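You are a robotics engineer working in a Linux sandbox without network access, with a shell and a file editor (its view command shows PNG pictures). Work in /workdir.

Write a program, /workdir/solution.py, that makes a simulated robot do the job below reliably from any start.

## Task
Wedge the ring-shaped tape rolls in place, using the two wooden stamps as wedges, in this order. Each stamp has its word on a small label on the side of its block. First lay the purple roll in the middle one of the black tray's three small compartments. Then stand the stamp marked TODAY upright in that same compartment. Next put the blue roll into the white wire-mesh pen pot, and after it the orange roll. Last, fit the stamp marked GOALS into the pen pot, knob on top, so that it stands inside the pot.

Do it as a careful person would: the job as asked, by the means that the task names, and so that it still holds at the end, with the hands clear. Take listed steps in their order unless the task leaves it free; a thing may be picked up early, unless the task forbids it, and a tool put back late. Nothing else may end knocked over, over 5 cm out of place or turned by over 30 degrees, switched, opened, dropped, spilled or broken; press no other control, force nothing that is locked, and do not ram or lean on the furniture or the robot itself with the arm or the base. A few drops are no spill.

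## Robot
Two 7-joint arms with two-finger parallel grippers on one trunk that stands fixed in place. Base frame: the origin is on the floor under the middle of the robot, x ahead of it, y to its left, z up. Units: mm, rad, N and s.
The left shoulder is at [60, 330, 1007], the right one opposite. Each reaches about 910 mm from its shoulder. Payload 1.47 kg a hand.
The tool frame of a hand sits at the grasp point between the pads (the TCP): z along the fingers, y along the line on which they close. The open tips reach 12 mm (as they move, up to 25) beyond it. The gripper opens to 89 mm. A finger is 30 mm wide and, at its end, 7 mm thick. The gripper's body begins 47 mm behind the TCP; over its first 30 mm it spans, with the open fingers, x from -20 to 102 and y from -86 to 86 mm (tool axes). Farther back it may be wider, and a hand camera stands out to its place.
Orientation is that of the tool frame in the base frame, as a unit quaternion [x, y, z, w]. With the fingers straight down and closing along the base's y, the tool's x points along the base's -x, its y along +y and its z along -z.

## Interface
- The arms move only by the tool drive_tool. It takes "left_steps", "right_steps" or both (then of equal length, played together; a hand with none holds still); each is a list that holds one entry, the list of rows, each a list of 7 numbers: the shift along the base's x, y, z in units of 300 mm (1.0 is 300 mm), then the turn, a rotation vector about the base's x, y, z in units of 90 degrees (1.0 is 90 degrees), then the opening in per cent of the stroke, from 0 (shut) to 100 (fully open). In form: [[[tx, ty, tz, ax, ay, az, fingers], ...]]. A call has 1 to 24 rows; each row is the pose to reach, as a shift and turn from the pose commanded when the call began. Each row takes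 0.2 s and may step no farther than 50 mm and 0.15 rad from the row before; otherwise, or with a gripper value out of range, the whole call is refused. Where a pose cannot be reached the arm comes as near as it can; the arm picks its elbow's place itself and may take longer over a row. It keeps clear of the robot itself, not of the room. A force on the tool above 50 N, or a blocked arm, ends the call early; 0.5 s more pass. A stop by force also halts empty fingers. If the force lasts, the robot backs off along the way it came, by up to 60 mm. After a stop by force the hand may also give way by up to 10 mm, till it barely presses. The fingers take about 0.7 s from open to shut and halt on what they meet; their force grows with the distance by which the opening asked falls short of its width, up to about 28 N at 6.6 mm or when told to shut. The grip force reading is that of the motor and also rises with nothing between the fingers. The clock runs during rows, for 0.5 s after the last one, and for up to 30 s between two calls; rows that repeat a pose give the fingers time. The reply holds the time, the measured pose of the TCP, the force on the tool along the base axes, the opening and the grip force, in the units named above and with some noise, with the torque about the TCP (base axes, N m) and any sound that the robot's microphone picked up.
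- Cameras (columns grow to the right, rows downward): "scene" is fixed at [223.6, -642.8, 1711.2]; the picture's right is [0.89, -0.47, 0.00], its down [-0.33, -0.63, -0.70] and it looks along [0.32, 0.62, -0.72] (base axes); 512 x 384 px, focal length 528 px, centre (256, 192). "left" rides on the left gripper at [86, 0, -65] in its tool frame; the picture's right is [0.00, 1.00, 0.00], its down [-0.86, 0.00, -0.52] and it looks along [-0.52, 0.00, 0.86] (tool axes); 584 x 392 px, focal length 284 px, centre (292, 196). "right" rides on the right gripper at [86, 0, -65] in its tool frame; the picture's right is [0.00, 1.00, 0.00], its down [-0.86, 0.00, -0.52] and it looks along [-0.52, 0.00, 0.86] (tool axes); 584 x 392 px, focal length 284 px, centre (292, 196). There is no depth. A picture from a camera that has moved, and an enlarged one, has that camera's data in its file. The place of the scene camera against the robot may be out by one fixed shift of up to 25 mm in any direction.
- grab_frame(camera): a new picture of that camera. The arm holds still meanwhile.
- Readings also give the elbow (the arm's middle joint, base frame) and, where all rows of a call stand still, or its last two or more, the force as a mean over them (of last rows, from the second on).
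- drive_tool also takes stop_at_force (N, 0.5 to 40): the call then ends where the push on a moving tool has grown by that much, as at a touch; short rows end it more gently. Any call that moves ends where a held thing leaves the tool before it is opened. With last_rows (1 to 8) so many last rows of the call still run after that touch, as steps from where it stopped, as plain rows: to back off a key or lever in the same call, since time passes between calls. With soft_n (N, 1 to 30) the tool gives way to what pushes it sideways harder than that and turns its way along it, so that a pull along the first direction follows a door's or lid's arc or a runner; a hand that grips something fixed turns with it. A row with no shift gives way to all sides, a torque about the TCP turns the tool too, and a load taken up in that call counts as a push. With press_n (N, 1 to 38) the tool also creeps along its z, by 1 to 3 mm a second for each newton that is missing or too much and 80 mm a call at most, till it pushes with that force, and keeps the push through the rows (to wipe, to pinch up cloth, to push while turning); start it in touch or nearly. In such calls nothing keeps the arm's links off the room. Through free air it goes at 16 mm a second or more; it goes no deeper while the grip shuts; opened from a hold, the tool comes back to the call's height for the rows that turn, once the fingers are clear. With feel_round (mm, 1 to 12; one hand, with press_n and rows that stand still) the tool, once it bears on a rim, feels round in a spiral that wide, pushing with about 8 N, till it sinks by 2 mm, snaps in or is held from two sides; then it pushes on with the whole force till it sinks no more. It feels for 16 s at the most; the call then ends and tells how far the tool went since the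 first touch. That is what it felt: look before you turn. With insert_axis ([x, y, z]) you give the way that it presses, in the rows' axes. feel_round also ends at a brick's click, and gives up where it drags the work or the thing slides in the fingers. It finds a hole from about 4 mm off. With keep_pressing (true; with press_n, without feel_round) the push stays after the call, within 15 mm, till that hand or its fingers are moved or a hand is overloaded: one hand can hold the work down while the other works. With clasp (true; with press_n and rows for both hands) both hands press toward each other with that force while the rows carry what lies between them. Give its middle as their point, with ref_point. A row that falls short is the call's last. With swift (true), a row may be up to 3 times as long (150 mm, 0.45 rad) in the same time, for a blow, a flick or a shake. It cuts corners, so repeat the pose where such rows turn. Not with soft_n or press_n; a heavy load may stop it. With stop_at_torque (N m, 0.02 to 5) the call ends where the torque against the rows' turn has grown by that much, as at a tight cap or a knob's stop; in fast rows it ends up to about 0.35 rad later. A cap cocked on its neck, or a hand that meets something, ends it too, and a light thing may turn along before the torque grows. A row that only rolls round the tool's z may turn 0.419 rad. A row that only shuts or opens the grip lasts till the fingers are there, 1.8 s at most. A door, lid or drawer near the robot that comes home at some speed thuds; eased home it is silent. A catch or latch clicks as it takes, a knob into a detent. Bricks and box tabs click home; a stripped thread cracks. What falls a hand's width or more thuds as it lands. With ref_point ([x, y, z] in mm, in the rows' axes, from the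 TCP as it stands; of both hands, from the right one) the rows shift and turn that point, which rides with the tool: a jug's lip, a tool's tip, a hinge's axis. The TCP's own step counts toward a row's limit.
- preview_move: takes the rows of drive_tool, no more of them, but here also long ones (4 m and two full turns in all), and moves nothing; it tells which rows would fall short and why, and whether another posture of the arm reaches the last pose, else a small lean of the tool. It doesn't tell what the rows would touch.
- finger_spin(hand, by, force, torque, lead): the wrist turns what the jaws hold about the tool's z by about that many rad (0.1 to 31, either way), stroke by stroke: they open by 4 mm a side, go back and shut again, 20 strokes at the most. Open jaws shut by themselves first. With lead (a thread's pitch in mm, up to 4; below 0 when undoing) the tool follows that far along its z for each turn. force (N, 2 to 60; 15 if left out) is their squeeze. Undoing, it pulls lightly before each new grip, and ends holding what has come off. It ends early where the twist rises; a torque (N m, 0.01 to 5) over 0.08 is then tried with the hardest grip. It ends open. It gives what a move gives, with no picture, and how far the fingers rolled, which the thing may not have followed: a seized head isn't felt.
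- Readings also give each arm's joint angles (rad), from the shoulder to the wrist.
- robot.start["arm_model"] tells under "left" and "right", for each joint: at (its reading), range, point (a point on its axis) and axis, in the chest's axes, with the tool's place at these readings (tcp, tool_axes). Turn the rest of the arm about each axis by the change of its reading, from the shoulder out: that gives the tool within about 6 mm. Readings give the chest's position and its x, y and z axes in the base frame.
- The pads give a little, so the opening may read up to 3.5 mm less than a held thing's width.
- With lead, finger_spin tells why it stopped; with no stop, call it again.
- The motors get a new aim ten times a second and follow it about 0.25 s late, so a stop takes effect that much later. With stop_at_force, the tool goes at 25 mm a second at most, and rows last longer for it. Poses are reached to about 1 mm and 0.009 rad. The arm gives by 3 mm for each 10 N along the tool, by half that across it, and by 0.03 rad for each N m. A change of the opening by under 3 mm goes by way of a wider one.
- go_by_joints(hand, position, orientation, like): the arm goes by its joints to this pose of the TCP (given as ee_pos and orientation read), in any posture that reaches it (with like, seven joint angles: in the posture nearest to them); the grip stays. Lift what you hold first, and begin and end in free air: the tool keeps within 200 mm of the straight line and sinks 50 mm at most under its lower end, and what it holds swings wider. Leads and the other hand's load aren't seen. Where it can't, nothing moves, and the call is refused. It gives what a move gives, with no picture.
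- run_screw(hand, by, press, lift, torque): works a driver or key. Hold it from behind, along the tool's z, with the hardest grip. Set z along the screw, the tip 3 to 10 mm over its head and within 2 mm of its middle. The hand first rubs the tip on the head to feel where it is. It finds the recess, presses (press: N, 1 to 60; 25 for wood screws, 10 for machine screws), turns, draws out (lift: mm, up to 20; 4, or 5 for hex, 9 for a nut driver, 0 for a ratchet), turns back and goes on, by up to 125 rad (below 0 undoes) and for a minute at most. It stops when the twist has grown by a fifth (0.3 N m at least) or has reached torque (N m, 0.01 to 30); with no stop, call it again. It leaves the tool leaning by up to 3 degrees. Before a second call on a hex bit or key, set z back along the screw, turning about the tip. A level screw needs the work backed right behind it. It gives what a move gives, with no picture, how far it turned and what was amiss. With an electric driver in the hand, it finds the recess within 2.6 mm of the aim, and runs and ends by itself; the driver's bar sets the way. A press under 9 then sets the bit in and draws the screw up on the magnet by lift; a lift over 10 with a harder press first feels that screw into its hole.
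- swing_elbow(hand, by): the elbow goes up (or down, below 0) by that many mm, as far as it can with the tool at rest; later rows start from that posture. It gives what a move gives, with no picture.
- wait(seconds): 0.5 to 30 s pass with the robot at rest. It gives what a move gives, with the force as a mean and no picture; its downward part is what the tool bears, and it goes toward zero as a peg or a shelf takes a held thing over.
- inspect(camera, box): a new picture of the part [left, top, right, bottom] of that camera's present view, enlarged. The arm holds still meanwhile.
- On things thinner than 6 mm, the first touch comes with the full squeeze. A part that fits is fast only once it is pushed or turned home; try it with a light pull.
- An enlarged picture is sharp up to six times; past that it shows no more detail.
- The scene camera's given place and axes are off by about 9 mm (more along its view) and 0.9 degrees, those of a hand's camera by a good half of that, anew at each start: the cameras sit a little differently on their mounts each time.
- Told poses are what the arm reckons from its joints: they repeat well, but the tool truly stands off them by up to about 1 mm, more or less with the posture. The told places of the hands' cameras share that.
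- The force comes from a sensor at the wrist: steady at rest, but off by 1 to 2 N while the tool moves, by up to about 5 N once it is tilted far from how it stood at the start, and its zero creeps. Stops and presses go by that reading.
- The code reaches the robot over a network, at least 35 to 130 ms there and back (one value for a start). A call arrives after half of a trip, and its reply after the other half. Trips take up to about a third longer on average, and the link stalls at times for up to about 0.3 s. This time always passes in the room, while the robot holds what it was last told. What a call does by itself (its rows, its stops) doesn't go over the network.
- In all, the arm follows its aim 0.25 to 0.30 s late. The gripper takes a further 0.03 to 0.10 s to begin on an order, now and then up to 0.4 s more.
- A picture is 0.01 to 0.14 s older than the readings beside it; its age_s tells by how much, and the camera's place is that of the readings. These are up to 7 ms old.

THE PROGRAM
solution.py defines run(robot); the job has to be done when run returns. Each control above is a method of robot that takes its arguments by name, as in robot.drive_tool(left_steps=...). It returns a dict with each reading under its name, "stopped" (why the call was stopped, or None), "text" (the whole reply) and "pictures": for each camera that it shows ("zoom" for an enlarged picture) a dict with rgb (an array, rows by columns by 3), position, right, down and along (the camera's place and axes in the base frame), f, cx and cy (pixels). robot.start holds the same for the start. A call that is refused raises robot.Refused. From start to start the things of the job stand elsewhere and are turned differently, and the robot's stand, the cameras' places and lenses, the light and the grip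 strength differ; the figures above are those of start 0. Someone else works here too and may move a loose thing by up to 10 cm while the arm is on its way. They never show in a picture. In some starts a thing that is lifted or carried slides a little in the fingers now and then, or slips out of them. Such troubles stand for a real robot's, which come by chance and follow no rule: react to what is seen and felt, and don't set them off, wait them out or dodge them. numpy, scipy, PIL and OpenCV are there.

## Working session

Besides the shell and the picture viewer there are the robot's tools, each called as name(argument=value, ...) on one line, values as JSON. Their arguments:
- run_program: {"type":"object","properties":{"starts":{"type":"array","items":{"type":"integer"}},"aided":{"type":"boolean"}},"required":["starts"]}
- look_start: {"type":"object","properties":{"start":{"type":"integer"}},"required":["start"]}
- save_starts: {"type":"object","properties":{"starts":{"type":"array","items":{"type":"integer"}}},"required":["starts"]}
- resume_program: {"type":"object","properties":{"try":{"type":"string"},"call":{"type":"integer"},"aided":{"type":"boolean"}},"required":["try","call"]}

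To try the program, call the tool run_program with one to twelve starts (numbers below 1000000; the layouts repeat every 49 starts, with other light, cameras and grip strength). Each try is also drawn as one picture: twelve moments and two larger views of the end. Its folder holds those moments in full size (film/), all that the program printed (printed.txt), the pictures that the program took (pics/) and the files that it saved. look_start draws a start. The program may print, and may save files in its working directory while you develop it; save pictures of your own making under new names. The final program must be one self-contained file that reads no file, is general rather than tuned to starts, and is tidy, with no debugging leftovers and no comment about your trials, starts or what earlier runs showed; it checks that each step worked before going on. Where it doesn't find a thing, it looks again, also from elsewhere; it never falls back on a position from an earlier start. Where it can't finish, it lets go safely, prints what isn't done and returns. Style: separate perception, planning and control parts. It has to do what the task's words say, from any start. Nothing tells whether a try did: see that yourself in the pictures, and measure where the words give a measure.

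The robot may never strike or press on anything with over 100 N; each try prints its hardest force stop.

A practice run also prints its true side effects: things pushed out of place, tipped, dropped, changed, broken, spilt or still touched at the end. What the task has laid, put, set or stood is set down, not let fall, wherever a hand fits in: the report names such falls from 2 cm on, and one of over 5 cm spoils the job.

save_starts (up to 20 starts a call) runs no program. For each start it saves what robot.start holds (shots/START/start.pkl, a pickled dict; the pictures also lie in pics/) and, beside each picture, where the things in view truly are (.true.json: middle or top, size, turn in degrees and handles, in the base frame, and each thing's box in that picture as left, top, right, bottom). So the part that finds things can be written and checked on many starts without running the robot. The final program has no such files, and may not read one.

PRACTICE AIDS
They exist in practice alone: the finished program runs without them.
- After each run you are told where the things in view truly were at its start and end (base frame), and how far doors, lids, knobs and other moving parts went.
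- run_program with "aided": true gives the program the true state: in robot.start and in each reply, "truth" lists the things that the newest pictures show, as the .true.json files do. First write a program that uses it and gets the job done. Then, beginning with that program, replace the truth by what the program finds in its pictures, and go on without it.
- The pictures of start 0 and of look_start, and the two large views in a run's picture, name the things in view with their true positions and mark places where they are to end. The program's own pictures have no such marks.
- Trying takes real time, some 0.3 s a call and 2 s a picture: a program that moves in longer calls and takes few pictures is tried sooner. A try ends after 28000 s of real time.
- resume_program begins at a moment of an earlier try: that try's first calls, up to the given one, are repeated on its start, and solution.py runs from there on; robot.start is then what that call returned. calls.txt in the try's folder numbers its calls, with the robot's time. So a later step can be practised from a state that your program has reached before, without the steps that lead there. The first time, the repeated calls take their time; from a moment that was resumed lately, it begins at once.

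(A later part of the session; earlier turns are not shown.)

```bash
cd /workdir; cut -c1-190 runs/009_start20/log.txt
```

```text
   0.0 c0   > explore 
   3.5 c1     . go_by l   [269.4 470.0 1080.3 y30 l0 r0] w 88.8 F [0.2, 0.1, 0.1]  
   6.9 c2     . go_by r   [269.6 -469.6 1080.3 y-30 l0 r-0] w 88.8 F [0.4, 0.1, 0.0]  
   8.7 c3     . go_by r   [449.9 -449.6 1039.9 y0 l30 r-0] w 88.8 F [-0.1, 0.6, -0.5]  
   8.7 c4     VIEW 0
  10.5 c5     . go_by r   [700.1 -400.0 1079.9 y0 l40 r0] w 88.8 F [-0.1, 0.8, -0.3]  
  10.5 c6     VIEW 1
  12.0 c7     . go_by r   [700.1 -58.5 1079.2 y20 l40 r-0] w 88.8 F [1.0, 1.0, -0.4]  
  12.0 c8     VIEW 2
  13.8 c9     . go_by r   [469.3 -60.4 1039.8 y20 l30 r0] w 88.8 F [0.2, 0.6, -0.2]  
  13.8 c10    VIEW 3
  16.6 c11    . go_by r   [500.5 -100.5 1039.7 y100 l5 r0] w 88.8 F [0.1, 0.2, -0.3]  
  16.6 c12    VIEW 4
  20.8 c13    . go_by r   [520.0 -330.1 1040.1 y-90 l5 r0] w 88.8 F [0.1, 0.1, -0.1]  
  20.8 c14    VIEW 5
  23.6 c15    . go_by r   [269.3 -469.6 1080.2 y-30 l0 r-0] w 88.8 F [0.3, -0.1, -0.4]  
  25.4 c16    . go_by l   [450.2 449.7 1039.7 y-0 l30 r-0] w 88.8 F [0.5, 0.8, 0.0]  
  25.4 c17    VIEW 6
  27.8 c18    . go_by l   [699.6 401.2 1080.1 y-0 l40 r-0] w 88.8 F [0.8, 1.2, 0.3]  
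  27.8 c19    VIEW 7
  29.3 c20    . go_by l   [699.1 59.5 1080.6 y-20 l40 r0] w 88.8 F [0.6, 0.5, 0.4]  
  29.3 c21    VIEW 8
  31.7 c22    . go_by l   [470.1 60.1 1040.2 y-20 l30 r0] w 88.8 F [0.4, 0.2, 0.0]  
  31.7 c23    VIEW 9
  34.5 c24    . go_by l   [500.7 100.3 1040.2 y-100 l5 r-0] w 88.8 F [-0.1, 0.0, -0.3]  
  34.5 c25    VIEW 10
  38.8 c26    . go_by l   [520.2 330.0 1040.3 y90 l5 r0] w 88.8 F [-0.1, 0.1, 0.0]  
  38.8 c27    VIEW 11
  41.5 c28    . go_by l   [269.2 469.8 1080.2 y30 l0 r0] w 88.8 F [0.3, 0.1, 0.0]  
  41.5 c28    = take_in (V,V,V,..12) -> None 
            tray [665.3 -33.4 749.6 y-93.0 t0.0]
            pot [455.9 109.1 749.6 y-0.0 t0.0]
            purple [605.3 -283.2 749.6 y0.0 t0.0]
            blue [469.7 222.3 749.6 y0.0 t0.0]
            orange [544.9 428.2 749.6 y-0.0 t0.0]
            TODAY [533.6 -589.2 749.6 y90.3 t0.0]
            GOALS [443.7 -417.2 749.6 y150.4 t0.0] cpu 14.1
  41.5 c28  > do_step purple RollInCell
  41.5 c28    = plan_transfer S (left,right) purple RollInCell -> T(4.1 right [605.3 -283.2 779.4 y-30 l-0 r-0] RollInCell)  cpu 4.0
  41.5 c28    > take right purple [605.3 -283.2 779.4 y-30 l-0 r-0]
  64.5 c29      . drive r 21  [606.5 -283.5 819.2 y-30 l-0 r0] w 56.8 F [0.4, 0.0, -0.2]  
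  64.5 c30      VIEW 12
  64.5 c30      = track purple (V) -> True [604.6 -282.6 749.6 y-0.0 t0.0] s0.87 ERR [-0.4  0.4 -0.4] 
  66.8 c31      . drive r 8 f [603.7 -282.6 779.5 y-30 l-0 r0] w 56.8 F [0.1, -0.1, 0.1]  
  68.5 c32      . drive r 2  [603.7 -282.8 779.5 y-30 l-0 r0] w 41.2 F [0.2, 0.0, -0.1]  
  69.9 c33      . drive r 4  [604.6 -282.3 819.4 y-30 l0 r0] w 41.2 F [-0.1, 0.1, -0.2]  
  69.9 c34      VIEW 13
  69.9 c34      = fit_held purple[605.3 -282.7 789.5 y-29.9 t0.2] V -> [604.8 -282.5 789.1 y-29.9 t0.3] s0.72 d[-0.6  0.1  0.4  0.1  0.  -0. ] ERR [-1.3  0.5 -0.9] 
  69.9 c34    > line_up right RollInCell
  75.4 c35      . drive r 23  [598.5 -75.8 844.2 y46 l-0 r-0] w 41.2 F [0.6, -0.2, -0.3]  
  76.8 c36      . drive r 4  [591.2 -45.6 827.4 y57 l-0 r0] w 41.2 F [0.0, 0.3, 0.2]  
  76.8 c37      VIEW 14
  76.8 c37      = fit_held purple[591.5 -45.6 797.1 y56.8 t0.2] V -> [591.8 -45.2 797.6 y56.6 t0.8] s0.77 d[ 0.5 -0.1 -0.4 -0.3  0.5  0.1] ERR [-0.4 -0.2 -0.4] 
  76.8 c37      = track tray (V) -> True [664.3 -32.9 749.6 y-92.6 t0.0] s0.73 ERR [-1.2 -0.5 -0.4] yaw 0.4 
  78.6 c38      . drive r 5  [591.2 -14.2 826.0 y57 l-1 r-0] w 41.2 F [0.1, -0.3, -0.1]  
  78.6 c39      VIEW 15
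  78.6 c39      = fit_held purple[591.4 -13.8 796.2 y57.4 t0.1] V -> [591.4 -13.9 796.1 y57.4 t0.1] s0.78 d[-0.  -0.   0.  -0.1 -0.1  0. ] ERR [-0.7  0.1 -0.9] 
  78.6 c39      = track tray (V) -> True [664.5 -33.4 749.6 y-92.6 t0.0] s0.77 ERR [-1.  -1.  -0.4] yaw 0.4 
  78.6 c39    < line_up  -> [591.7 -14.0 753.6 y57.4 t0.0]  
  78.6 c39    > lower right RollInCell [591.7 -14.0 753.6 y57.4 t0.0]
  81.4 c40      . drive r 10 f [591.1 -14.0 788.2 y57 l-1 r-0] w 41.2 F [0.4, 0.1, 0.0]  
  83.5 c41      . drive r 7 f [591.2 -13.8 783.6 y57 l-1 r-0] w 41.2 F [0.0, -0.2, 0.4] STOP stopped in row 7 (right hand): the force on the tool changed by as much as was asked; the  
  84.9 c42      . drive r 3 f [591.3 -13.6 783.6 y57 l-1 r-0] w 41.2 F [0.0, 0.2, 0.4] STOP stopped in row 3 (right hand): the force on the tool changed by as much as was asked; the  
  86.2 c43      . drive r 3 f [591.6 -13.8 783.5 y57 l-1 r-0] w 41.2 F [0.2, 0.1, 0.6] STOP stopped in row 3 (right hand): the force on the tool changed by as much as was asked; the  
  86.2 c43    < lower  -> True  
  86.2 c43    > let_go right
  87.4 c44      . drive r 2  [591.6 -13.9 783.5 y57 l-0 r-1] w 46.4 F [0.4, -0.1, 0.0]  
  89.6 c45      . drive r 8  [591.3 -14.2 828.7 y57 l-0 r-1] w 46.4 F [0.2, 0.1, -0.2]  
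  89.6 c45    > inspect purple RollInCell
  92.2 c46      . drive r 8  [534.5 -31.7 919.7 y31 l35 r0] w 88.8 F [0.7, 1.1, -0.8]  
  92.2 c47      VIEW 16
  92.2 c47      = track tray (V) -> True [664.8 -32.9 749.6 y-92.9 t0.0] s0.82 ERR [-0.7 -0.2 -0.4] yaw 0.1 
  92.2 c47      = track purple (V) [30.  30.   3.   0.1  0.1  0.5] -> True [592.5 -12.8 753.7 y57.6 t1.2] s0.86 ERR [ 0.3  0.1 -0.3] 
  92.2 c47  > do_step TODAY StampInCell
  92.2 c47    > read_stamps 
  96.6 c48      . drive r 16  [430.0 -313.4 853.8 y19 l-10 r0] w 88.8 F [0.1, -0.1, -0.2]  
  96.6 c49      VIEW 17
  96.6 c49      = track GOALS (V) -> True [443.1 -418.0 749.6 y149.4 t0.0] s0.80 ERR [-0.9 -1.  -0.4] yaw -0.6 
  96.6 c50      VIEW 18
  96.6 c50      = read_label V [450.8 -405.0 759.1 y149.4 t0.0] -> TODAY [71.9 37.4] 
  96.6 c50    = plan_transfer S (left,right) TODAY StampInCell -> T(0.3 right [443.1 -418.0 823.1 y14 l-0 r0] StampInCell)  
  96.6 c50    > take right TODAY [443.1 -418.0 823.1 y14 l-0 r0]
 100.3 c51      . drive r 11  [442.4 -417.6 863.1 y14 l0 r0] w 46.0 F [0.3, 0.2, -0.3]  
 100.3 c52      VIEW 19
 100.3 c52      = track TODAY (V) -> True [443.5 -417.2 749.6 y149.6 t0.0] s0.81 ERR [-0.5 -0.2 -0.4] yaw -0.4 
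 102.6 c53      . drive r 8 f [444.4 -417.1 822.4 y14 l0 r0] w 46.0 F [0.3, -0.2, -0.1]  
 103.8 c54      . drive r 2  [444.4 -417.1 822.6 y14 l-0 r0] w 30.8 F [0.1, -0.1, 0.3]  
 105.2 c55      . drive r 4  [443.3 -416.8 863.6 y14 l0 r0] w 30.8 F [0.4, 0.3, -0.2]  
 105.2 c56      VIEW 20
 105.2 c56      = fit_held stamp[442.4 -416.9 790.6 y149.6 t0.1] V -> [442.3 -417.3 789.1 y149.9 t0.1] s0.76 d[-0.3  0.2  1.5 -0.1  0.1 -0.2] ERR [-0.8 -0.3 -1.9] yaw -0.1 
 105.2 c56    > line_up right StampInCell
 110.5 c57      . drive r 23  [591.4 -54.6 888.5 y41 l-0 r0] w 30.8 F [0.3, 0.0, -0.5]  
 111.3 c58      . drive r 1  [590.2 -52.3 871.9 y42 l-0 r0] w 30.8 F [0.2, 0.0, -0.3]  
 111.3 c59      VIEW 21
 111.3 c59      = fit_held stamp[589.4 -53.4 797.4 y177.0 t0.1] V -> [589.9 -52.9 798.7 y176.8 t0.4] s0.84 d[ 1.  -0.1 -1.3 -0.  -0.3  0.1] ERR [ 0.   0.3 -0.3] yaw -0.2 
 111.3 c59      = track tray (V) -> True [664.1 -32.9 749.6 y-92.8 t0.0] s0.83 ERR [-1.4 -0.3 -0.4] yaw 0.2 
 112.2 c60      . drive r 1  [589.6 -54.5 869.0 y42 l0 r-0] w 30.8 F [0.1, -0.2, -0.6]  
 112.2 c61      VIEW 22
 112.2 c61      = fit_held stamp[589.2 -54.3 795.8 y177.3 t0.4] V -> [589.2 -54.2 796.2 y177.3 t0.6] s0.85 d[ 0.5 -0.  -0.3  0.  -0.4  0.1] ERR [0.6 0.8 0.2] yaw 0.3 
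 112.2 c61      = track tray (V) -> True [664.4 -32.8 749.6 y-92.8 t0.0] s0.86 ERR [-1.1 -0.2 -0.4] yaw 0.2 
 112.2 c61    < line_up  -> [589.6 -54.3 753.6 y177.2 t0.0]  
 112.2 c61    > lower right StampInCell [589.6 -54.3 753.6 y177.2 t0.0]
 115.0 c62      . drive r 10 f [588.9 -54.9 830.8 y42 l1 r-0] w 30.8 F [0.3, -0.1, -0.7]  
 116.0 c63      . drive r 2 f [589.7 -54.4 829.4 y42 l1 r-0] w 30.8 F [0.2, 0.0, -0.7]  
 118.0 c64      . drive r 7 f [589.7 -42.5 827.7 y42 l1 r0] w 30.8 F [0.3, -0.2, -0.7]  
 119.6 c65      . drive r 4 f [590.2 -42.4 827.3 y42 l1 r-0] w 30.8 F [0.7, 0.2, 0.1] STOP stopped in row 4 (right hand): the force on the tool changed by as much as was asked; the  
 120.9 c66      . drive r 3 f [590.0 -42.4 827.3 y42 l1 r-0] w 30.8 F [0.4, 0.1, 0.2] STOP stopped in row 3 (right hand): the force on the tool changed by as much as was asked; the  
 122.2 c67      . drive r 3 f [590.0 -42.3 827.3 y42 l1 r-0] w 30.8 F [0.3, 0.0, 0.2] STOP stopped in row 3 (right hand): the force on the tool changed by as much as was asked; the  
 122.2 c67    < lower  -> True  
 122.2 c67    > let_go right
 123.4 c68      . drive r 2  [590.0 -42.3 827.3 y42 l1 r-0] w 34.8 F [0.1, 0.0, -0.3]  
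 125.6 c69      . drive r 8  [589.7 -42.5 871.6 y42 l1 r-0] w 34.8 F [0.1, 0.0, -0.3]  
 125.6 c69    > inspect TODAY StampInCell
 128.2 c70      . drive r 8  [532.9 -59.2 972.6 y29 l35 r0] w 88.8 F [0.5, 0.8, -0.7]  
 128.2 c71      VIEW 23
 128.2 c71      = track tray (V) -> True [664.7 -33.2 749.6 y-93.0 t0.0] s0.79 ERR [-0.8 -0.3 -0.4] yaw -0.0 
 128.2 c71      = track TODAY (V) [30.  30.   3.   0.1  0.1  0.5] -> True [589.3 -42.3 752.9 y177.2 t0.4] s0.76 ERR [-0.4 -0.3 -1.1] yaw 0.2 
 128.2 c71  > do_step blue RollInPot
 128.2 c71    = plan_transfer S (left,right) blue RollInPot -> T(4.4 left [469.7 222.3 780.9 y30 l-0 r-0] RollInPot)  cpu 4.3
 128.2 c71    > take left blue [469.7 222.3 780.9 y30 l-0 r-0]
 137.9 c72      . drive r 23  [381.4 -421.2 1049.1 y-14 l10 r-0] w 88.8 F [0.3, 0.5, -0.6]  
 140.6 c73      . drive r 10  [270.1 -469.6 1080.7 y-30 l0 r0] w 88.8 F [0.4, 0.0, -0.2]  
 146.5 c74      . drive l 23  [462.7 253.9 841.6 y30 l0 r0] w 56.8 F [0.2, 0.0, -0.7]  
 147.7 c75      . drive l 3  [470.3 222.6 821.3 y30 l0 r-0] w 56.8 F [0.1, 0.1, -0.4]  
 147.7 c76      VIEW 24
 147.7 c76      = track blue (V) -> True [495.3 273.0 749.6 y0.0 t0.0] s0.91 ERR [-0.7 -1.   0.1] 
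 147.7 c76      !! Trouble the blue thing was moved
 147.7 c76    = plan_transfer S (left,right) blue RollInPot -> T(4.1 left [495.3 273.0 777.9 y30 l0 r0] RollInPot)  cpu 3.1
 147.7 c76    > take left blue [495.3 273.0 777.9 y30 l0 r0]
 153.4 c77      . drive l 5  [495.0 271.7 817.8 y30 l-0 r-0] w 56.8 F [0.1, -0.1, 0.1]  
 153.4 c78      VIEW 25
 153.4 c78      = track blue (V) -> True [504.6 292.1 749.6 y0.0 t0.0] s0.92 ERR [-0.4  0.1  0.1] 
 153.4 c78      !! Trouble the blue thing was moved
 153.4 c78    = plan_transfer S (left,right) blue RollInPot -> T(4.0 left [504.6 292.1 777.9 y30 l0 r0] RollInPot)  cpu 2.6
 153.4 c78    > take left blue [504.6 292.1 777.9 y30 l0 r0]
 157.4 c79      . drive l 3  [504.8 292.7 817.8 y30 l-0 r-0] w 56.8 F [0.1, 0.0, -0.2]  
 157.4 c80      VIEW 26
 157.4 c80      = track blue (V) -> True [505.0 292.0 749.6 y0.0 t0.0] s0.91 ERR [-0.  -0.   0.1] 
 159.7 c81      . drive l 8 f [505.3 291.2 778.1 y30 l-0 r0] w 56.8 F [0.2, -0.5, -0.1]  
 161.4 c82      . drive l 2  [505.1 291.3 778.0 y30 l-0 r0] w 41.6 F [-0.3, -0.1, -0.1]  
 162.8 c83      . drive l 4  [504.2 292.3 817.4 y30 l-0 r0] w 41.6 F [0.4, -0.1, -0.2]  
 162.8 c84      VIEW 27
 162.8 c84      = fit_held blue[504.5 292.4 789.0 y30.6 t0.1] V -> [504.0 292.1 788.6 y30.5 t0.5] s0.87 d[-0.6 -0.   0.4 -0.3  0.2  0. ] ERR [-0.1  0.1 -0.9] 
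 162.8 c84    > line_up left RollInPot
 167.8 c85      . drive l 20  [457.1 109.4 892.1 y30 l-0 r-0] w 41.6 F [0.5, 0.1, 0.3]  
 167.8 c86      VIEW 28
 167.8 c86      = fit_held blue[456.8 109.3 863.3 y30.1 t0.3] V -> [456.8 109.3 863.4 y30.1 t0.2] s0.82 d[ 0.  -0.  -0.   0.  -0.1 -0. ] ERR [-0.2 -0.7 -1.1] 
 167.8 c86      = track pot (V) -> True [455.2 108.5 749.6 y0.0 t0.0] s0.76 ERR [-0.8 -0.5 -0.2] 
 168.8 c87      . drive l 1  [454.8 108.3 891.9 y30 l-0 r-0] w 41.6 F [-0.4, -0.5, 0.1]  
 168.8 c88      VIEW 29
 168.8 c88      = fit_held blue[454.3 108.1 863.2 y30.1 t0.1] V -> [454.7 108.4 863.5 y30.1 t0.2] s0.84 d[ 0.4 -0.  -0.3  0.1  0.3 -0. ] ERR [-0.3 -0.7 -0. ] 
 168.8 c88      = track pot (V) -> True [455.3 108.4 749.6 y0.0 t0.0] s0.77 ERR [-0.7 -0.6 -0.2] 
 168.8 c88    < line_up  -> [455.3 108.4 848.0 y30.0 t0.0]  
 168.8 c88    > lower left RollInPot [455.3 108.4 848.0 y30.0 t0.0]
 170.8 c89      . drive l 6 f [456.0 108.5 875.8 y30 l-1 r-0] w 41.6 F [-0.2, 0.3, -0.1]  
 170.8 c89    < lower  -> True  
 170.8 c89    > let_go left
 172.0 c90      . drive l 2  [456.0 108.5 875.9 y30 l-1 r-0] w 45.6 F [-0.1, 0.0, -0.3]  ['heard: thud']
 174.2 c91      . drive l 8  [456.2 108.6 921.8 y30 l-1 r-0] w 45.6 F [0.0, -0.2, -0.6]  
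 174.2 c91    > inspect blue RollInPot
 179.5 c92      . drive l 21  [399.4 124.8 916.4 y-30 l35 r0] w 88.8 F [0.3, 0.3, 0.3]  
 179.5 c93      VIEW 30
 179.5 c93      = track pot (V) -> True [455.9 108.9 749.6 y0.0 t0.0] s0.69 ERR [-0.1 -0.1 -0.2] 
 179.5 c93      = track blue (V) [30.  30.   3.   0.1  0.1  0.5] -> True [456.3 108.7 752.4 y30.1 t0.7] s0.75 ERR [ 0.4 -0.3 -1.1] 
 179.5 c93  > do_step orange RollInPot
 179.5 c93    = plan_transfer S (left,right) orange RollInPot -> T(5.9 left [544.9 428.2 775.9 y-45 l0 r0] RollInPot)  
 179.5 c93    > take left orange [544.9 428.2 775.9 y-45 l0 r0]
 185.7 c94      . drive l 23  [544.7 428.2 816.8 y-45 l-0 r-0] w 56.8 F [-0.2, 0.1, 0.0]  
 185.7 c95      VIEW 31
 185.7 c95      = track orange (V) -> True [543.9 428.4 749.6 y0.0 t0.0] s0.90 ERR [-0.1  0.4 -0.4] 
 188.2 c96      . drive l 9 f [543.8 428.0 775.5 y-45 l0 r0] w 56.8 F [0.3, -0.2, -0.3]  
 189.9 c97      . drive l 2  [543.7 427.9 775.4 y-45 l0 r0] w 42.0 F [0.0, 0.1, -0.4]  
 191.3 c98      . drive l 4  [543.7 429.0 815.6 y-45 l-0 r0] w 42.0 F [0.1, 0.0, -0.2]  
 191.3 c99      VIEW 32
 191.3 c99      = fit_held orange[543.3 429.3 789.8 y-45.4 t0.6] V -> [543.4 429.2 789.6 y-45.4 t0.2] s0.70 d[ 0.  -0.   0.2  0.   0.6 -0. ] ERR [-0.6  0.2 -0.4] 
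 191.3 c99    > line_up left RollInPot
 196.8 c100     . drive l 23  [482.3 147.6 915.6 y-45 l-0 r0] w 42.0 F [0.0, 0.5, -0.3]  
 198.4 c101     . drive l 5  [455.8 107.9 889.7 y-45 l-0 r-0] w 42.0 F [0.1, -0.1, -0.1]  
 198.4 c102     VIEW 33
 198.4 c102     = fit_held orange[455.7 108.3 863.7 y-44.9 t0.3] V -> [455.5 108.4 863.5 y-44.9 t0.4] s0.75 d[-0.2 -0.   0.2  0.  -0.3 -0. ] ERR [-0.5  0.4 -0.5] 
 198.4 c102     = track pot (V) -> True [455.5 109.5 749.6 y0.0 t0.0] s0.74 ERR [-0.5  0.5 -0.2] 
 199.4 c103     . drive l 1  [456.4 109.6 889.0 y-45 l-0 r-0] w 42.0 F [0.1, -0.1, -0.3]  
 199.4 c104     VIEW 34
 199.4 c104     = fit_held orange[456.1 110.1 862.8 y-44.9 t0.4] V -> [456.0 110.1 862.8 y-44.9 t0.4] s0.74 d[-0.   0.   0.1  0.  -0.1  0. ] ERR [ 0.   1.1 -1.2] 
 199.4 c104     = track pot (V) -> True [455.4 109.4 749.6 y0.0 t0.0] s0.76 ERR [-0.6  0.4 -0.2] 
 199.4 c104   < line_up  -> [455.4 109.4 848.0 y-45.0 t0.0]  
 199.4 c104   > lower left RollInPot [455.4 109.4 848.0 y-45.0 t0.0]
 201.2 c105     . drive l 5 f [455.7 109.1 874.1 y-45 l-0 r0] w 42.0 F [0.0, 0.2, -0.4]  
 201.2 c105   < lower  -> True  
 201.2 c105   > let_go left
 202.2 c106     . drive l 2  [456.0 108.7 874.3 y-45 l0 r1] w 45.6 F [0.0, 0.1, -0.4]  
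 204.5 c107     . drive l 8  [455.6 109.4 919.1 y-45 l0 r1] w 45.6 F [0.1, 0.3, -0.1]  
 204.5 c107   > inspect orange RollInPot
 207.2 c108     . drive l 8  [398.2 125.3 930.2 y-29 l35 r-0] w 88.8 F [0.2, 0.4, -0.3]  
 207.2 c109     VIEW 35
 207.2 c109     = track pot (V) -> True [455.6 108.7 749.6 y0.0 t0.0] s0.70 ERR [-0.4 -0.3 -0.2] 
 207.2 c109     = track orange (V) [30.  30.   3.   0.1  0.1  0.5] -> True [456.2 107.8 766.6 y-44.6 t1.0] s0.82 ERR [ 0.1 -0.2 -2.4] 
 207.2 c109 > do_step GOALS StampInPot
 207.2 c109   = plan_transfer S (left,right) GOALS StampInPot -> T(2.0 right [533.6 -589.2 823.1 y-30 l-0 r0] StampInPot)  
 207.2 c109   > take right GOALS [533.6 -589.2 823.1 y-30 l-0 r0]
 213.4 c110     . drive l 23  [347.5 401.4 1035.2 y12 l11 r0] w 88.8 F [0.3, 0.8, -0.5]  
 216.2 c111     . drive l 11  [269.9 470.0 1079.3 y30 l-0 r-0] w 88.8 F [0.8, 0.4, 0.0]  
 219.6 c112     . drive r 13  [533.6 -589.6 862.1 y-30 l-0 r0] w 46.0 F [0.3, -0.1, -0.5]  
 219.6 c113     VIEW 36
 219.6 c113     = track GOALS (V) -> True [533.5 -588.6 749.6 y90.9 t0.0] s0.76 ERR [-0.5  0.4 -0.4] yaw -0.1 
 221.9 c114     . drive r 8 f [533.6 -588.3 823.5 y-30 l-0 r0] w 46.0 F [0.3, -0.4, -0.2]  
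 223.3 c115     . drive r 2  [533.5 -588.4 823.4 y-30 l-0 r0] w 30.8 F [0.1, -0.3, 0.0]  
 224.7 c116     . drive r 4  [533.6 -588.5 862.9 y-30 l-0 r-0] w 30.8 F [0.0, -0.3, -0.8]  
 224.7 c117     VIEW 37
 224.7 c117     = fit_held stamp[533.6 -588.4 789.1 y90.9 t0.2] V -> [532.9 -587.4 788.6 y90.4 t1.6] s0.67 d[ 0.4  0.   0.5  0.5 -1.3  0.5] ERR [-0.4  0.8 -1.4] yaw -0.6 
 224.7 c117   > line_up right StampInPot
 230.1 c118     . drive r 23  [619.1 -263.9 962.9 y-16 l1 r0] w 30.8 F [0.2, -0.1, -0.8]  
 235.3 c119     . drive r 23  [454.6 108.9 934.5 y-0 l1 r1] w 30.8 F [0.1, -0.6, -0.7]  
 235.3 c120     VIEW 38
 235.3 c120     = fit_held stamp[455.3 108.7 860.2 y119.8 t0.1] V -> [454.9 109.4 860.5 y119.6 t0.6] s0.70 d[-0.3  0.  -0.3  0.6 -0.   0.3] ERR [-1.   1.  -0.5] yaw -0.4 
 235.3 c120     = track pot (V) -> True [454.8 108.7 749.6 y-0.0 t0.0] s0.71 ERR [-1.2 -0.3 -0.2] 
 235.3 c120   < line_up  -> [454.8 108.7 778.6 y120.0 t0.0]  
 235.3 c120   > lower right StampInPot [454.8 108.7 778.6 y120.0 t0.0]
 240.1 c121     . drive r 20 f [454.7 109.3 857.1 y0 l1 r1] w 30.8 F [0.1, 0.1, -0.7]  
 241.9 c122     . drive r 6 f [455.1 110.0 854.6 y0 l1 r1] w 30.8 F [0.1, 0.2, 0.3] STOP stopped in row 6 (right hand): the force on the tool changed by as much as was asked; the  
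 243.3 c123     . drive r 4 f [455.3 109.5 854.0 y0 l1 r1] w 30.8 F [-0.1, -0.1, 0.7] STOP stopped in row 4 (right hand): the force on the tool changed by as much as was asked; the  
 244.6 c124     . drive r 4 f [455.0 109.3 853.8 y0 l1 r2] w 30.8 F [0.3, 0.1, 0.1] STOP stopped in row 4 (right hand): the force on the tool changed by as much as was asked; the  
 244.6 c124   < lower  -> True  
 244.6 c124   > let_go right
 245.6 c125     . drive r 2  [455.0 109.3 853.8 y0 l1 r2] w 34.8 F [-0.2, -0.1, -0.4]  
 247.8 c126     . drive r 8  [454.4 109.1 899.0 y0 l1 r2] w 34.8 F [0.3, 0.1, -0.5]  
 247.8 c126   > inspect GOALS StampInPot
 252.4 c127     . drive r 17  [404.9 82.6 997.1 y48 l35 r-0] w 88.8 F [0.4, 0.5, -0.8]  
 252.4 c128     VIEW 39
 252.4 c128     = track pot (V) -> True [461.6 108.6 749.6 y0.0 t0.0] s0.73 ERR [-0.4  0.6 -0.2] 
 252.4 c128     = track GOALS (V) [30.  30.   3.   0.1  0.1  0.5] -> True [459.2 109.0 780.6 y118.7 t0.6] s0.62 ERR [-1.2 -0.2  1.6] yaw -0.3 
 252.4 c128 > finish 
 257.9 c129   . drive r 23  [440.9 -302.4 1041.9 y5 l16 r-0] w 88.8 F [-0.2, 0.2, -1.0]  
 262.5 c130   . drive r 20  [269.5 -469.2 1080.1 y-30 l0 r-0] w 88.8 F [0.3, 0.1, -0.3]  
 262.5 c130 END [] 
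            tray [664.7 -33.2 749.6 y-93.0 t0.0]
            pot [461.6 108.6 749.6 y0.0 t0.0]
            purple [592.4 -12.9 753.6 y57.5 t0.0]
            blue [462.0 108.4 752.4 y30.1 t0.7]
            orange [462.2 107.6 766.6 y-44.6 t1.0]
            TODAY [589.3 -42.3 753.6 y177.2 t0.0]
            GOALS [459.2 109.0 780.6 y118.7 t0.6] cpu 38.406379388
```

View /workdir/runs/009_start20/film.png

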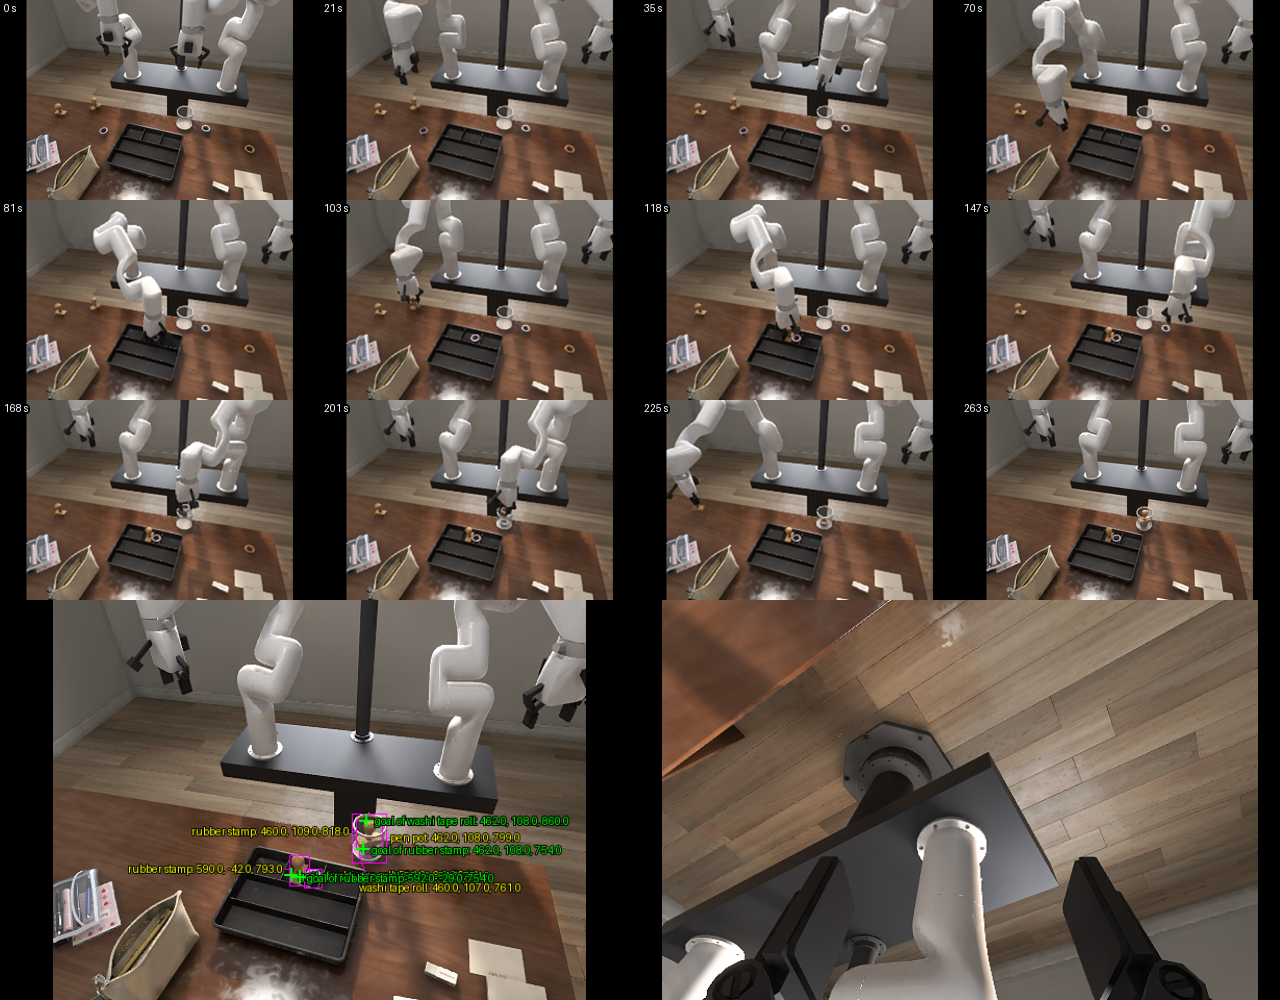

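```bash
cd /workdir; grep -v "VIEW\|go_by" runs/009_start3/log.txt | cut -c1-175 | awk '/do_step blue/{f=1} f' | head -130
```

```text
 151.4 c80  > do_step blue RollInPot
 151.4 c80    = plan_transfer S (left,right) blue RollInPot -> T(4.4 right [429.7 148.7 781.9 y45 l20 r-0] RollInPot)  cpu 2.6
 151.4 c80    > take right blue [429.7 148.7 781.9 y45 l20 r-0]
 158.7 c81      . drive r 19  [429.1 148.9 821.9 y45 l20 r-0] w 56.8 F [-0.5, 0.1, -0.2]  
 158.7 c82      = track blue (V) -> True [430.9 150.1 750.0 y-0.0 t0.0] s0.86 ERR [-0.1  0.1  0.5] 
 161.1 c83      . drive r 8 f [429.7 148.6 781.1 y45 l20 r-0] w 56.8 F [-0.6, 0.0, -0.1]  
 162.4 c84      . drive r 2  [430.5 148.1 782.0 y45 l20 r-0] w 41.2 F [-0.5, 0.4, -0.2]  
 163.8 c85      . drive r 4  [428.1 148.3 822.1 y45 l20 r0] w 41.2 F [-1.0, 0.1, -0.5]  
 163.8 c86      = fit_held blue[429.4 149.4 790.1 y45.0 t0.5] V -> [429.5 149.3 789.0 y47.5 t1.7] s0.77 d[-0.3 -0.1  1.  -0.3 -0.1 -2.7] ERR [-0.6 -0.5 -1.5] 
 163.8 c86    > line_up right RollInPot
 167.2 c87      . drive r 12  [592.0 164.4 893.8 y42 l20 r-2] w 41.2 F [-0.6, 0.0, 0.2]  
 167.2 c88      = fit_held blue[592.9 166.3 860.7 y44.9 t0.3] V -> [592.6 166.1 861.8 y42.8 t7.0] s0.66 d[ 0.9  0.1 -0.8  0.1 -7.2  2.5] ERR [0.4 0.5 0.3] 
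 167.2 c88      = track pot (V) -> True [592.3 166.1 750.0 y-0.0 t0.0] s0.70 ERR [0.3 0.1 0.2] 
 168.7 c89      . drive r 3  [588.0 161.6 891.0 y45 l27 r-0] w 41.2 F [-0.4, -0.1, -0.4]  
 168.7 c90      = fit_held blue[591.5 165.3 859.4 y45.2 t0.5] V -> [591.4 165.4 858.8 y43.1 t1.8] s0.65 d[-0.3  0.1  0.6  0.2 -0.8  2.5] ERR [-0.4  0.3 -0.7] 
 168.7 c90      = track pot (V) -> True [591.6 165.7 750.0 y-0.0 t0.0] s0.73 ERR [-0.4 -0.3  0.2] 
 169.7 c91      . drive r 1  [587.2 162.0 892.9 y47 l28 r1] w 41.2 F [-0.7, 0.0, -0.4]  
 169.7 c92      = fit_held blue[591.7 165.9 860.8 y44.9 t0.4] V -> [591.7 165.9 860.4 y46.0 t1.4] s0.66 d[-0.3 -0.   0.3 -0.1  0.7 -1.3] ERR [ 0.5 -0.2 -1.1] 
 169.7 c92      = track pot (V) -> True [591.8 165.8 750.0 y-0.0 t0.0] s0.78 ERR [-0.2 -0.2  0.2] 
 170.8 c93      . drive r 1  [587.5 162.6 893.2 y46 l27 r0] w 41.2 F [-0.7, -0.1, -0.6]  
 170.8 c94      = fit_held blue[591.5 166.4 860.6 y44.8 t0.3] V -> [591.5 166.3 861.7 y45.9 t3.1] s0.65 d[ 0.9 -0.1 -0.7 -0.1 -3.2 -1.4] ERR [0.7 0.7 0.2] 
 170.8 c94      = track pot (V) -> True [591.7 166.1 750.0 y-0.0 t0.0] s0.77 ERR [-0.3  0.1  0.2] 
 171.9 c95      . drive r 1  [587.8 160.9 892.6 y44 l30 r-0] w 41.2 F [-1.1, -0.3, -0.1]  
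 171.9 c96      = fit_held blue[592.6 165.9 861.4 y44.8 t0.2] V -> [592.7 165.9 860.5 y45.4 t2.8] s0.67 d[-0.7  0.   0.6 -0.   2.9 -0.7] ERR [0.4 0.7 0. ] 
 171.9 c96      = track pot (V) -> True [592.1 165.7 750.0 y-0.0 t0.0] s0.82 ERR [ 0.1 -0.3  0.2] 
 173.0 c97      . drive r 1  [588.6 161.6 891.9 y44 l27 r-1] w 41.2 F [-0.9, 0.1, -0.5]  
 173.0 c98      = fit_held blue[592.1 165.9 859.6 y45.3 t0.4] V -> [592.1 165.9 859.5 y43.3 t1.7] s0.66 d[-0.   0.1  0.   0.2  0.3  2.4] ERR [ 0.2  0.8 -1. ] 
 173.0 c98      = track pot (V) -> True [591.7 165.9 750.0 y-0.0 t0.0] s0.77 ERR [-0.3 -0.1  0.2] 
 174.2 c99      . drive r 1  [587.4 161.6 892.3 y46 l27 r0] w 41.2 F [-0.3, 0.0, -0.2]  
 174.2 c100     = fit_held blue[591.2 165.1 859.9 y44.8 t0.2] V -> [591.2 165.2 862.4 y45.8 t6.0] s0.63 d[ 1.8 -0.1 -1.8 -0.1 -5.8 -1.2] ERR [0.7 0.8 1.8] 
 174.2 c100     = track pot (V) -> True [591.7 165.8 750.0 y-0.0 t0.0] s0.76 ERR [-0.3 -0.2  0.2] 
 175.4 c101     . drive r 1  [585.7 160.1 889.5 y45 l33 r-0] w 41.2 F [-0.6, 0.3, -0.4]  
 175.4 c102     = fit_held blue[591.6 166.0 860.3 y44.8 t0.2] V -> [591.8 166.2 858.3 y45.3 t4.3] s0.68 d[-1.4 -0.   1.5 -0.   4.2 -0.5] ERR [ 0.4  0.8 -0.3] 
 175.4 c102     = track pot (V) -> True [591.6 165.9 750.0 y-0.0 t0.0] s0.84 ERR [-0.4 -0.1  0.2] 
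 175.4 c102   > put_aside right
 175.4 c102     > line_up right OnDesk
 178.5 c103       . drive r 11  [525.5 75.8 808.7 y45 l29 r-1] w 41.2 F [-1.0, 0.5, -0.2]  
 178.5 c104       = fit_held blue[529.7 80.3 776.9 y45.1 t0.2] V -> [530.2 80.8 776.5 y46.2 t8.9] s0.80 d[-0.7 -0.   0.2 -0.1  9.  -1.3] ERR [ 0.3  0.  -1.1] 
 180.0 c105       . drive r 3  [529.7 78.6 809.8 y43 l20 r-1] w 41.2 F [-1.0, 0.2, -0.5]  
 180.0 c106       = fit_held blue[530.7 80.3 776.9 y45.0 t0.3] V -> [530.7 80.2 776.8 y45.1 t0.2] s0.77 d[-0.1  0.   0.1 -0.  -0.2 -0.2] ERR [ 0.7  0.2 -0.7] 
 180.0 c106     < line_up  -> [530.0 80.0 750.0 y45.0 t0.0]  
 180.0 c106     > lower right OnDesk [530.0 80.0 750.0 y45.0 t0.0]
 182.0 c107       . drive r 6 f [528.6 77.6 788.4 y44 l20 r-1] w 41.2 F [-0.7, 0.0, -0.4]  
 184.4 c108       . drive r 7 f [528.8 78.1 782.2 y43 l19 r-1] w 41.2 F [-1.1, -0.2, 0.5] STOP stopped in row 7 (right hand): the force on the tool changed by as much as was a
 185.4 c109       . drive r 2 f [528.3 78.4 782.1 y44 l20 r-1] w 41.2 F [-1.0, 1.0, 2.6]  
 185.4 c109     < lower  -> True  
 185.4 c109     > let_go right
 186.7 c110       . drive r 2  [528.8 77.5 780.3 y44 l20 r-1] w 46.4 F [-0.7, -0.2, -0.4]  
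 189.0 c111       . drive r 8  [528.3 77.3 825.5 y44 l20 r-1] w 46.4 F [-0.7, -0.2, -0.3]  
 189.0 c111   = plan_transfer S (left,right) blue RollInPot -> T(4.1 right [528.1 78.1 781.1 y60 l21 r0] RollInPot)  cpu 2.8
 189.0 c111   > take right blue [528.1 78.1 781.1 y60 l21 r0]
 193.3 c112     . drive r 4  [528.9 78.2 821.2 y60 l21 r-0] w 57.2 F [-0.7, 0.1, -0.3]  
 193.3 c113     = track blue (V) -> True [529.6 79.9 749.1 y48.8 t0.5] s0.85 ERR [-0.4 -0.2 -0.4] 
 195.9 c114     . drive r 9 f [528.3 78.3 780.8 y60 l20 r0] w 57.2 F [-0.2, 0.0, 0.1]  
 197.7 c115     . drive r 2  [527.8 77.2 781.2 y60 l20 r0] w 41.6 F [-0.4, -0.4, -0.7]  
 199.1 c116     . drive r 4  [527.6 78.1 820.6 y60 l21 r-0] w 41.6 F [-0.5, 0.2, -0.4]  
 199.1 c117     = fit_held blue[529.2 81.1 788.5 y63.8 t0.8] V -> [529.2 80.9 788.5 y65.0 t0.3] s0.72 d[-0.  -0.   0.  -0.1 -0.8 -1.4] ERR [ 0.2 -0.  -1. ] 
 199.1 c117   > line_up right RollInPot
 202.5 c118     . drive r 12  [590.5 163.0 893.2 y55 l21 r-0] w 41.6 F [-1.0, 0.2, -0.2]  
 202.5 c119     = fit_held blue[592.2 165.8 861.1 y60.2 t0.1] V -> [591.9 165.6 862.7 y57.8 t8.8] s0.66 d[ 1.3  0.1 -1.1  0.2 -8.6  2.9] ERR [0.7 0.4 1.1] 
 202.5 c119     = track pot (V) -> True [592.4 166.2 750.0 y-0.0 t0.0] s0.68 ERR [0.4 0.2 0.2] 
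 204.2 c120     . drive r 4  [586.5 161.3 889.9 y42 l29 r1] w 41.6 F [-0.8, 0.1, -0.1]  
 204.2 c121     = fit_held blue[592.3 166.1 860.2 y44.6 t0.2] V -> [592.3 166.0 858.5 y45.0 t2.5] s0.69 d[-1.2 -0.   1.3 -0.   2.5 -0.4] ERR [ 0.1 -0.2 -1. ] 
 204.2 c121     = track pot (V) -> True [591.8 165.9 750.0 y-0.1 t0.0] s0.82 ERR [-0.2 -0.1  0.2] 
 205.6 c122     . drive r 2  [586.4 162.4 895.3 y43 l27 r1] w 41.6 F [-0.9, 0.0, -0.4]  
 205.6 c123     = fit_held blue[591.2 166.0 863.6 y45.1 t0.4] V -> [591.2 166.0 865.3 y45.4 t3.3] s0.65 d[ 1.1  0.  -1.4 -0.  -3.1 -0.4] ERR [0.5 0.4 0.8] 
 205.6 c123     = track pot (V) -> True [591.5 165.7 750.0 y-0.1 t0.0] s0.76 ERR [-0.5 -0.3  0.2] 
 207.1 c124     . drive r 2  [586.2 160.9 889.6 y42 l30 r0] w 41.6 F [-0.4, -0.2, -0.2]  
 207.1 c125     = fit_held blue[592.1 166.0 860.0 y45.0 t0.3] V -> [592.2 166.1 858.4 y44.8 t2.8] s0.70 d[-1.  -0.   1.3  0.   2.6  0.3] ERR [-0.1  0.8 -1.1] 
 207.1 c125     = track pot (V) -> True [591.5 166.0 750.0 y-0.1 t0.0] s0.82 ERR [-0.5 -0.   0.2] 
 208.3 c126     . drive r 2  [586.1 162.3 895.6 y42 l27 r1] w 41.6 F [-0.6, -0.2, -0.6]  
 208.3 c127     = fit_held blue[590.9 166.3 864.1 y44.9 t0.3] V -> [590.8 166.3 865.4 y45.1 t2.7] s0.66 d[ 0.8 -0.  -1.  -0.  -2.4 -0.3] ERR [0.1 0.5 0.9] 
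 208.3 c127     = track pot (V) -> True [591.7 165.8 750.0 y-0.1 t0.0] s0.75 ERR [-0.3 -0.2  0.2] 
 209.6 c128     . drive r 2  [586.2 160.9 889.7 y42 l30 r1] w 41.6 F [-0.8, -0.2, -0.2]  
 209.6 c129     = fit_held blue[592.1 165.8 859.8 y45.0 t0.3] V -> [592.2 165.8 858.3 y45.1 t3.3] s0.71 d[-1.   0.   1.1  0.   3.2  0. ] ERR [-0.1  0.6 -1.2] 
 209.6 c129     = track pot (V) -> True [591.8 165.9 750.0 y-0.1 t0.0] s0.82 ERR [-0.2 -0.1  0.2] 
 210.8 c130     . drive r 1  [587.7 162.1 891.8 y42 l27 r1] w 41.6 F [-0.6, -0.1, -0.2]  
 210.8 c131     = fit_held blue[592.4 165.8 860.0 y45.1 t0.2] V -> [592.3 165.8 860.2 y44.4 t1.1] s0.67 d[ 0.2  0.  -0.1  0.1 -1.1  0.8] ERR [ 0.5 -0.1 -1.3] 
 210.8 c131     = track pot (V) -> True [591.7 165.9 750.0 y-0.1 t0.0] s0.77 ERR [-0.3 -0.1  0.2] 
 211.9 c132     . drive r 1  [586.2 161.3 894.8 y43 l28 r1] w 41.6 F [-0.8, -0.1, -0.4]  
 211.9 c133     = fit_held blue[591.3 165.3 863.3 y44.8 t0.1] V -> [591.4 165.3 864.7 y46.0 t2.3] s0.64 d[ 0.9 -0.  -1.1 -0.1 -2.1 -1.5] ERR [0.5 0.6 0.2] 
 211.9 c133     = track pot (V) -> True [591.7 165.9 750.0 y-0.1 t0.0] s0.77 ERR [-0.3 -0.1  0.2] 
 211.9 c133   > put_aside right
 211.9 c133     > line_up right OnDesk
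 215.2 c134       . drive r 11  [524.2 75.2 806.5 y42 l30 r0] w 41.6 F [-0.8, 0.1, -0.2]  
 215.2 c135       = fit_held blue[530.0 80.2 776.7 y45.2 t0.1] V -> [530.5 80.7 775.1 y45.6 t9.8] s0.80 d[-1.4 -0.   1.2 -0.   9.7 -0.3] ERR [-0.5 -0.2 -0.5] 
 216.8 c136       . drive r 4  [528.3 77.9 809.8 y56 l20 r-0] w 41.6 F [-0.5, 0.0, -0.3]  
 216.8 c137       = fit_held blue[529.7 80.4 777.4 y59.8 t0.5] V -> [529.8 80.4 777.5 y61.3 t0.5] s0.74 d[ 0.1 -0.  -0.  -0.2 -0.4 -1.7] ERR [-0.2 -0.5 -1. ] 
 217.9 c138       . drive r 1  [529.0 76.9 809.6 y55 l20 r-0] w 41.6 F [-1.0, 0.1, -0.3]  
 217.9 c139       = fit_held blue[530.6 79.4 777.3 y60.1 t0.5] V -> [530.6 79.4 777.3 y60.3 t0.6] s0.75 d[ 0.  -0.  -0.  -0.  -0.1 -0.2] ERR [-0.4  0.5 -1.2] 
 217.9 c139     < line_up  -> [530.0 80.0 750.0 y60.0 t0.0]  
 217.9 c139     > lower right OnDesk [530.0 80.0 750.0 y60.0 t0.0]
 219.9 c140       . drive r 6 f [528.6 77.6 787.2 y54 l21 r-1] w 41.6 F [-0.6, 0.1, -0.6]  
 222.2 c141       . drive r 7 f [528.3 76.8 781.6 y54 l20 r-1] w 41.6 F [-0.8, -0.2, 0.2] STOP stopped in row 7 (right hand): the force on the tool changed by as much as was a
 223.6 c142       . drive r 2 f [528.5 78.5 781.8 y54 l20 r-1] w 41.6 F [-0.3, -0.2, -0.3] STOP stopped in row 2 (right hand): the force on the tool changed by as much as was 
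 224.8 c143       . drive r 2 f [528.1 77.4 781.5 y54 l21 r-1] w 41.6 F [-0.5, -0.4, 0.4] STOP stopped in row 2 (right hand): the force on the tool changed by as much as was a
 224.8 c143     < lower  -> True  
 224.8 c143     > let_go right
 226.1 c144       . drive r 2  [528.1 77.5 781.5 y54 l21 r-1] w 45.6 F [-0.5, 0.0, -0.2]  
 228.4 c145       . drive r 8  [528.5 77.6 826.1 y54 l21 r-1] w 45.6 F [-0.9, -0.2, -0.4]  
 228.4 c145   = plan_transfer S (left,right) blue RollInPot -> T(4.0 right [528.5 78.3 781.2 y60 l20 r0] RollInPot)  cpu 3.3
 228.4 c145   > take right blue [528.5 78.3 781.2 y60 l20 r0]
 232.8 c146     . drive r 2  [528.4 78.7 821.2 y60 l20 r0] w 56.4 F [-0.8, -0.4, -0.6]  
 232.8 c147     = track blue (V) -> True [530.1 80.6 749.3 y61.9 t0.2] s0.84 ERR [ 0.1  0.5 -0.2] 
 235.2 c148     . drive r 8 f [528.8 78.5 781.8 y60 l20 r0] w 56.4 F [-0.5, 0.2, -0.1]  
 236.7 c149     . drive r 2  [528.9 78.3 781.7 y60 l20 r0] w 41.2 F [-0.6, 0.2, -0.1]  
 238.1 c150     . drive r 4  [528.5 78.2 820.9 y60 l20 r0] w 41.2 F [-0.6, 0.1, -0.2]  
 238.1 c151     = fit_held blue[529.8 80.4 788.5 y61.5 t0.2] V -> [529.6 80.1 788.2 y61.2 t0.5] s0.70 d[-0.4 -0.   0.1  0.  -0.7  0.3] ERR [-0.4  0.1 -1.3] 
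 238.1 c151   > line_up right RollInPot
 241.5 c152     . drive r 12  [591.2 164.1 893.6 y58 l21 r-0] w 41.2 F [-0.5, 0.1, -0.1]  
 241.5 c153     = fit_held blue[592.4 166.3 860.9 y59.9 t0.3] V -> [592.4 166.0 863.0 y58.7 t7.9] s0.66 d[ 1.5  0.2 -1.6  0.1 -8.   1.4] ERR [1.1 0.8 1.4] 
 241.5 c153     = track pot (V) -> True [592.5 166.4 750.0 y-0.1 t0.0] s0.71 ERR [0.5 0.4 0.2] 
 243.2 c154     . drive r 4  [587.4 162.0 890.5 y45 l28 r1] w 41.2 F [-0.3, -0.2, -0.4]  
 243.2 c155     = fit_held blue[592.2 166.1 860.4 y45.2 t0.3] V -> [592.0 166.2 858.3 y45.0 t1.6] s0.69 d[-1.3 -0.2  1.7  0.   1.8  0.2] ERR [-0.1 -0.  -1.2] 
 243.2 c155     = track pot (V) -> True [591.8 165.7 750.0 y-0.1 t0.0] s0.80 ERR [-0.2 -0.3  0.2] 
 244.5 c156     . drive r 1  [587.0 162.6 892.4 y45 l27 r1] w 41.2 F [-0.6, 0.1, -0.5]  
 244.5 c157     = fit_held blue[591.2 166.0 860.1 y45.1 t0.2] V -> [591.2 166.0 861.9 y46.9 t5.7] s0.66 d[ 1.5 -0.1 -1.3 -0.1 -5.5 -2.3] ERR [0.5 0.6 0.4] 
 244.5 c157     = track pot (V) -> True [591.4 166.1 750.0 y-0.1 t0.0] s0.78 ERR [-0.6  0.1  0.2] 
 245.8 c158     . drive r 1  [586.4 159.7 890.5 y42 l32 r-0] w 41.2 F [-0.4, -0.2, -0.6]  
 245.8 c159     = fit_held blue[592.3 165.4 860.7 y44.4 t0.1] V -> [592.4 165.5 859.3 y44.2 t4.0] s0.66 d[-1.1  0.   1.   0.   4.1  0.2] ERR [ 0.1  0.2 -0.3] 
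 245.8 c159     = track pot (V) -> True [591.9 165.8 750.0 y-0.1 t0.0] s0.84 ERR [-0.1 -0.2  0.2] 
 247.0 c160     . drive r 1  [587.0 161.9 891.9 y43 l28 r-0] w 41.2 F [-0.9, -0.4, -0.3]  
 247.0 c161     = fit_held blue[591.4 166.3 860.2 y45.1 t0.1] V -> [591.4 166.3 859.7 y43.8 t1.4] s0.66 d[-0.3  0.   0.3  0.1  1.   1.4] ERR [ 0.3  0.1 -0.8] 
 247.0 c161     = track pot (V) -> True [591.6 165.9 750.0 y-0.1 t0.0] s0.80 ERR [-0.4 -0.1  0.2] 
 248.1 c162     . drive r 1  [586.9 162.3 892.8 y44 l27 r1] w 41.2 F [-0.6, -0.4, 0.0]  
 248.1 c163     = fit_held blue[591.0 165.9 860.5 y44.9 t0.1] V -> [591.0 166.0 861.7 y45.4 t3.0] s0.66 d[ 0.9 -0.  -0.8 -0.  -2.8 -0.6] ERR [0.3 0.3 0.1] 
 248.1 c163     = track pot (V) -> True [591.4 166.0 750.0 y-0.1 t0.0] s0.79 ERR [-0.6 -0.   0.2] 
 249.3 c164     . drive r 1  [586.9 161.1 890.8 y44 l30 r0] w 41.2 F [-0.6, -0.2, -0.4]  
 249.3 c165     = fit_held blue[592.2 166.0 860.0 y44.8 t0.2] V -> [592.2 166.0 858.9 y45.2 t3.0] s0.68 d[-0.8  0.   0.8 -0.   2.8 -0.4] ERR [-0.1  0.8 -1.6] 
 249.3 c165     = track pot (V) -> True [591.9 165.9 750.0 y-0.1 t0.0] s0.83 ERR [-0.1 -0.1  0.2] 
```

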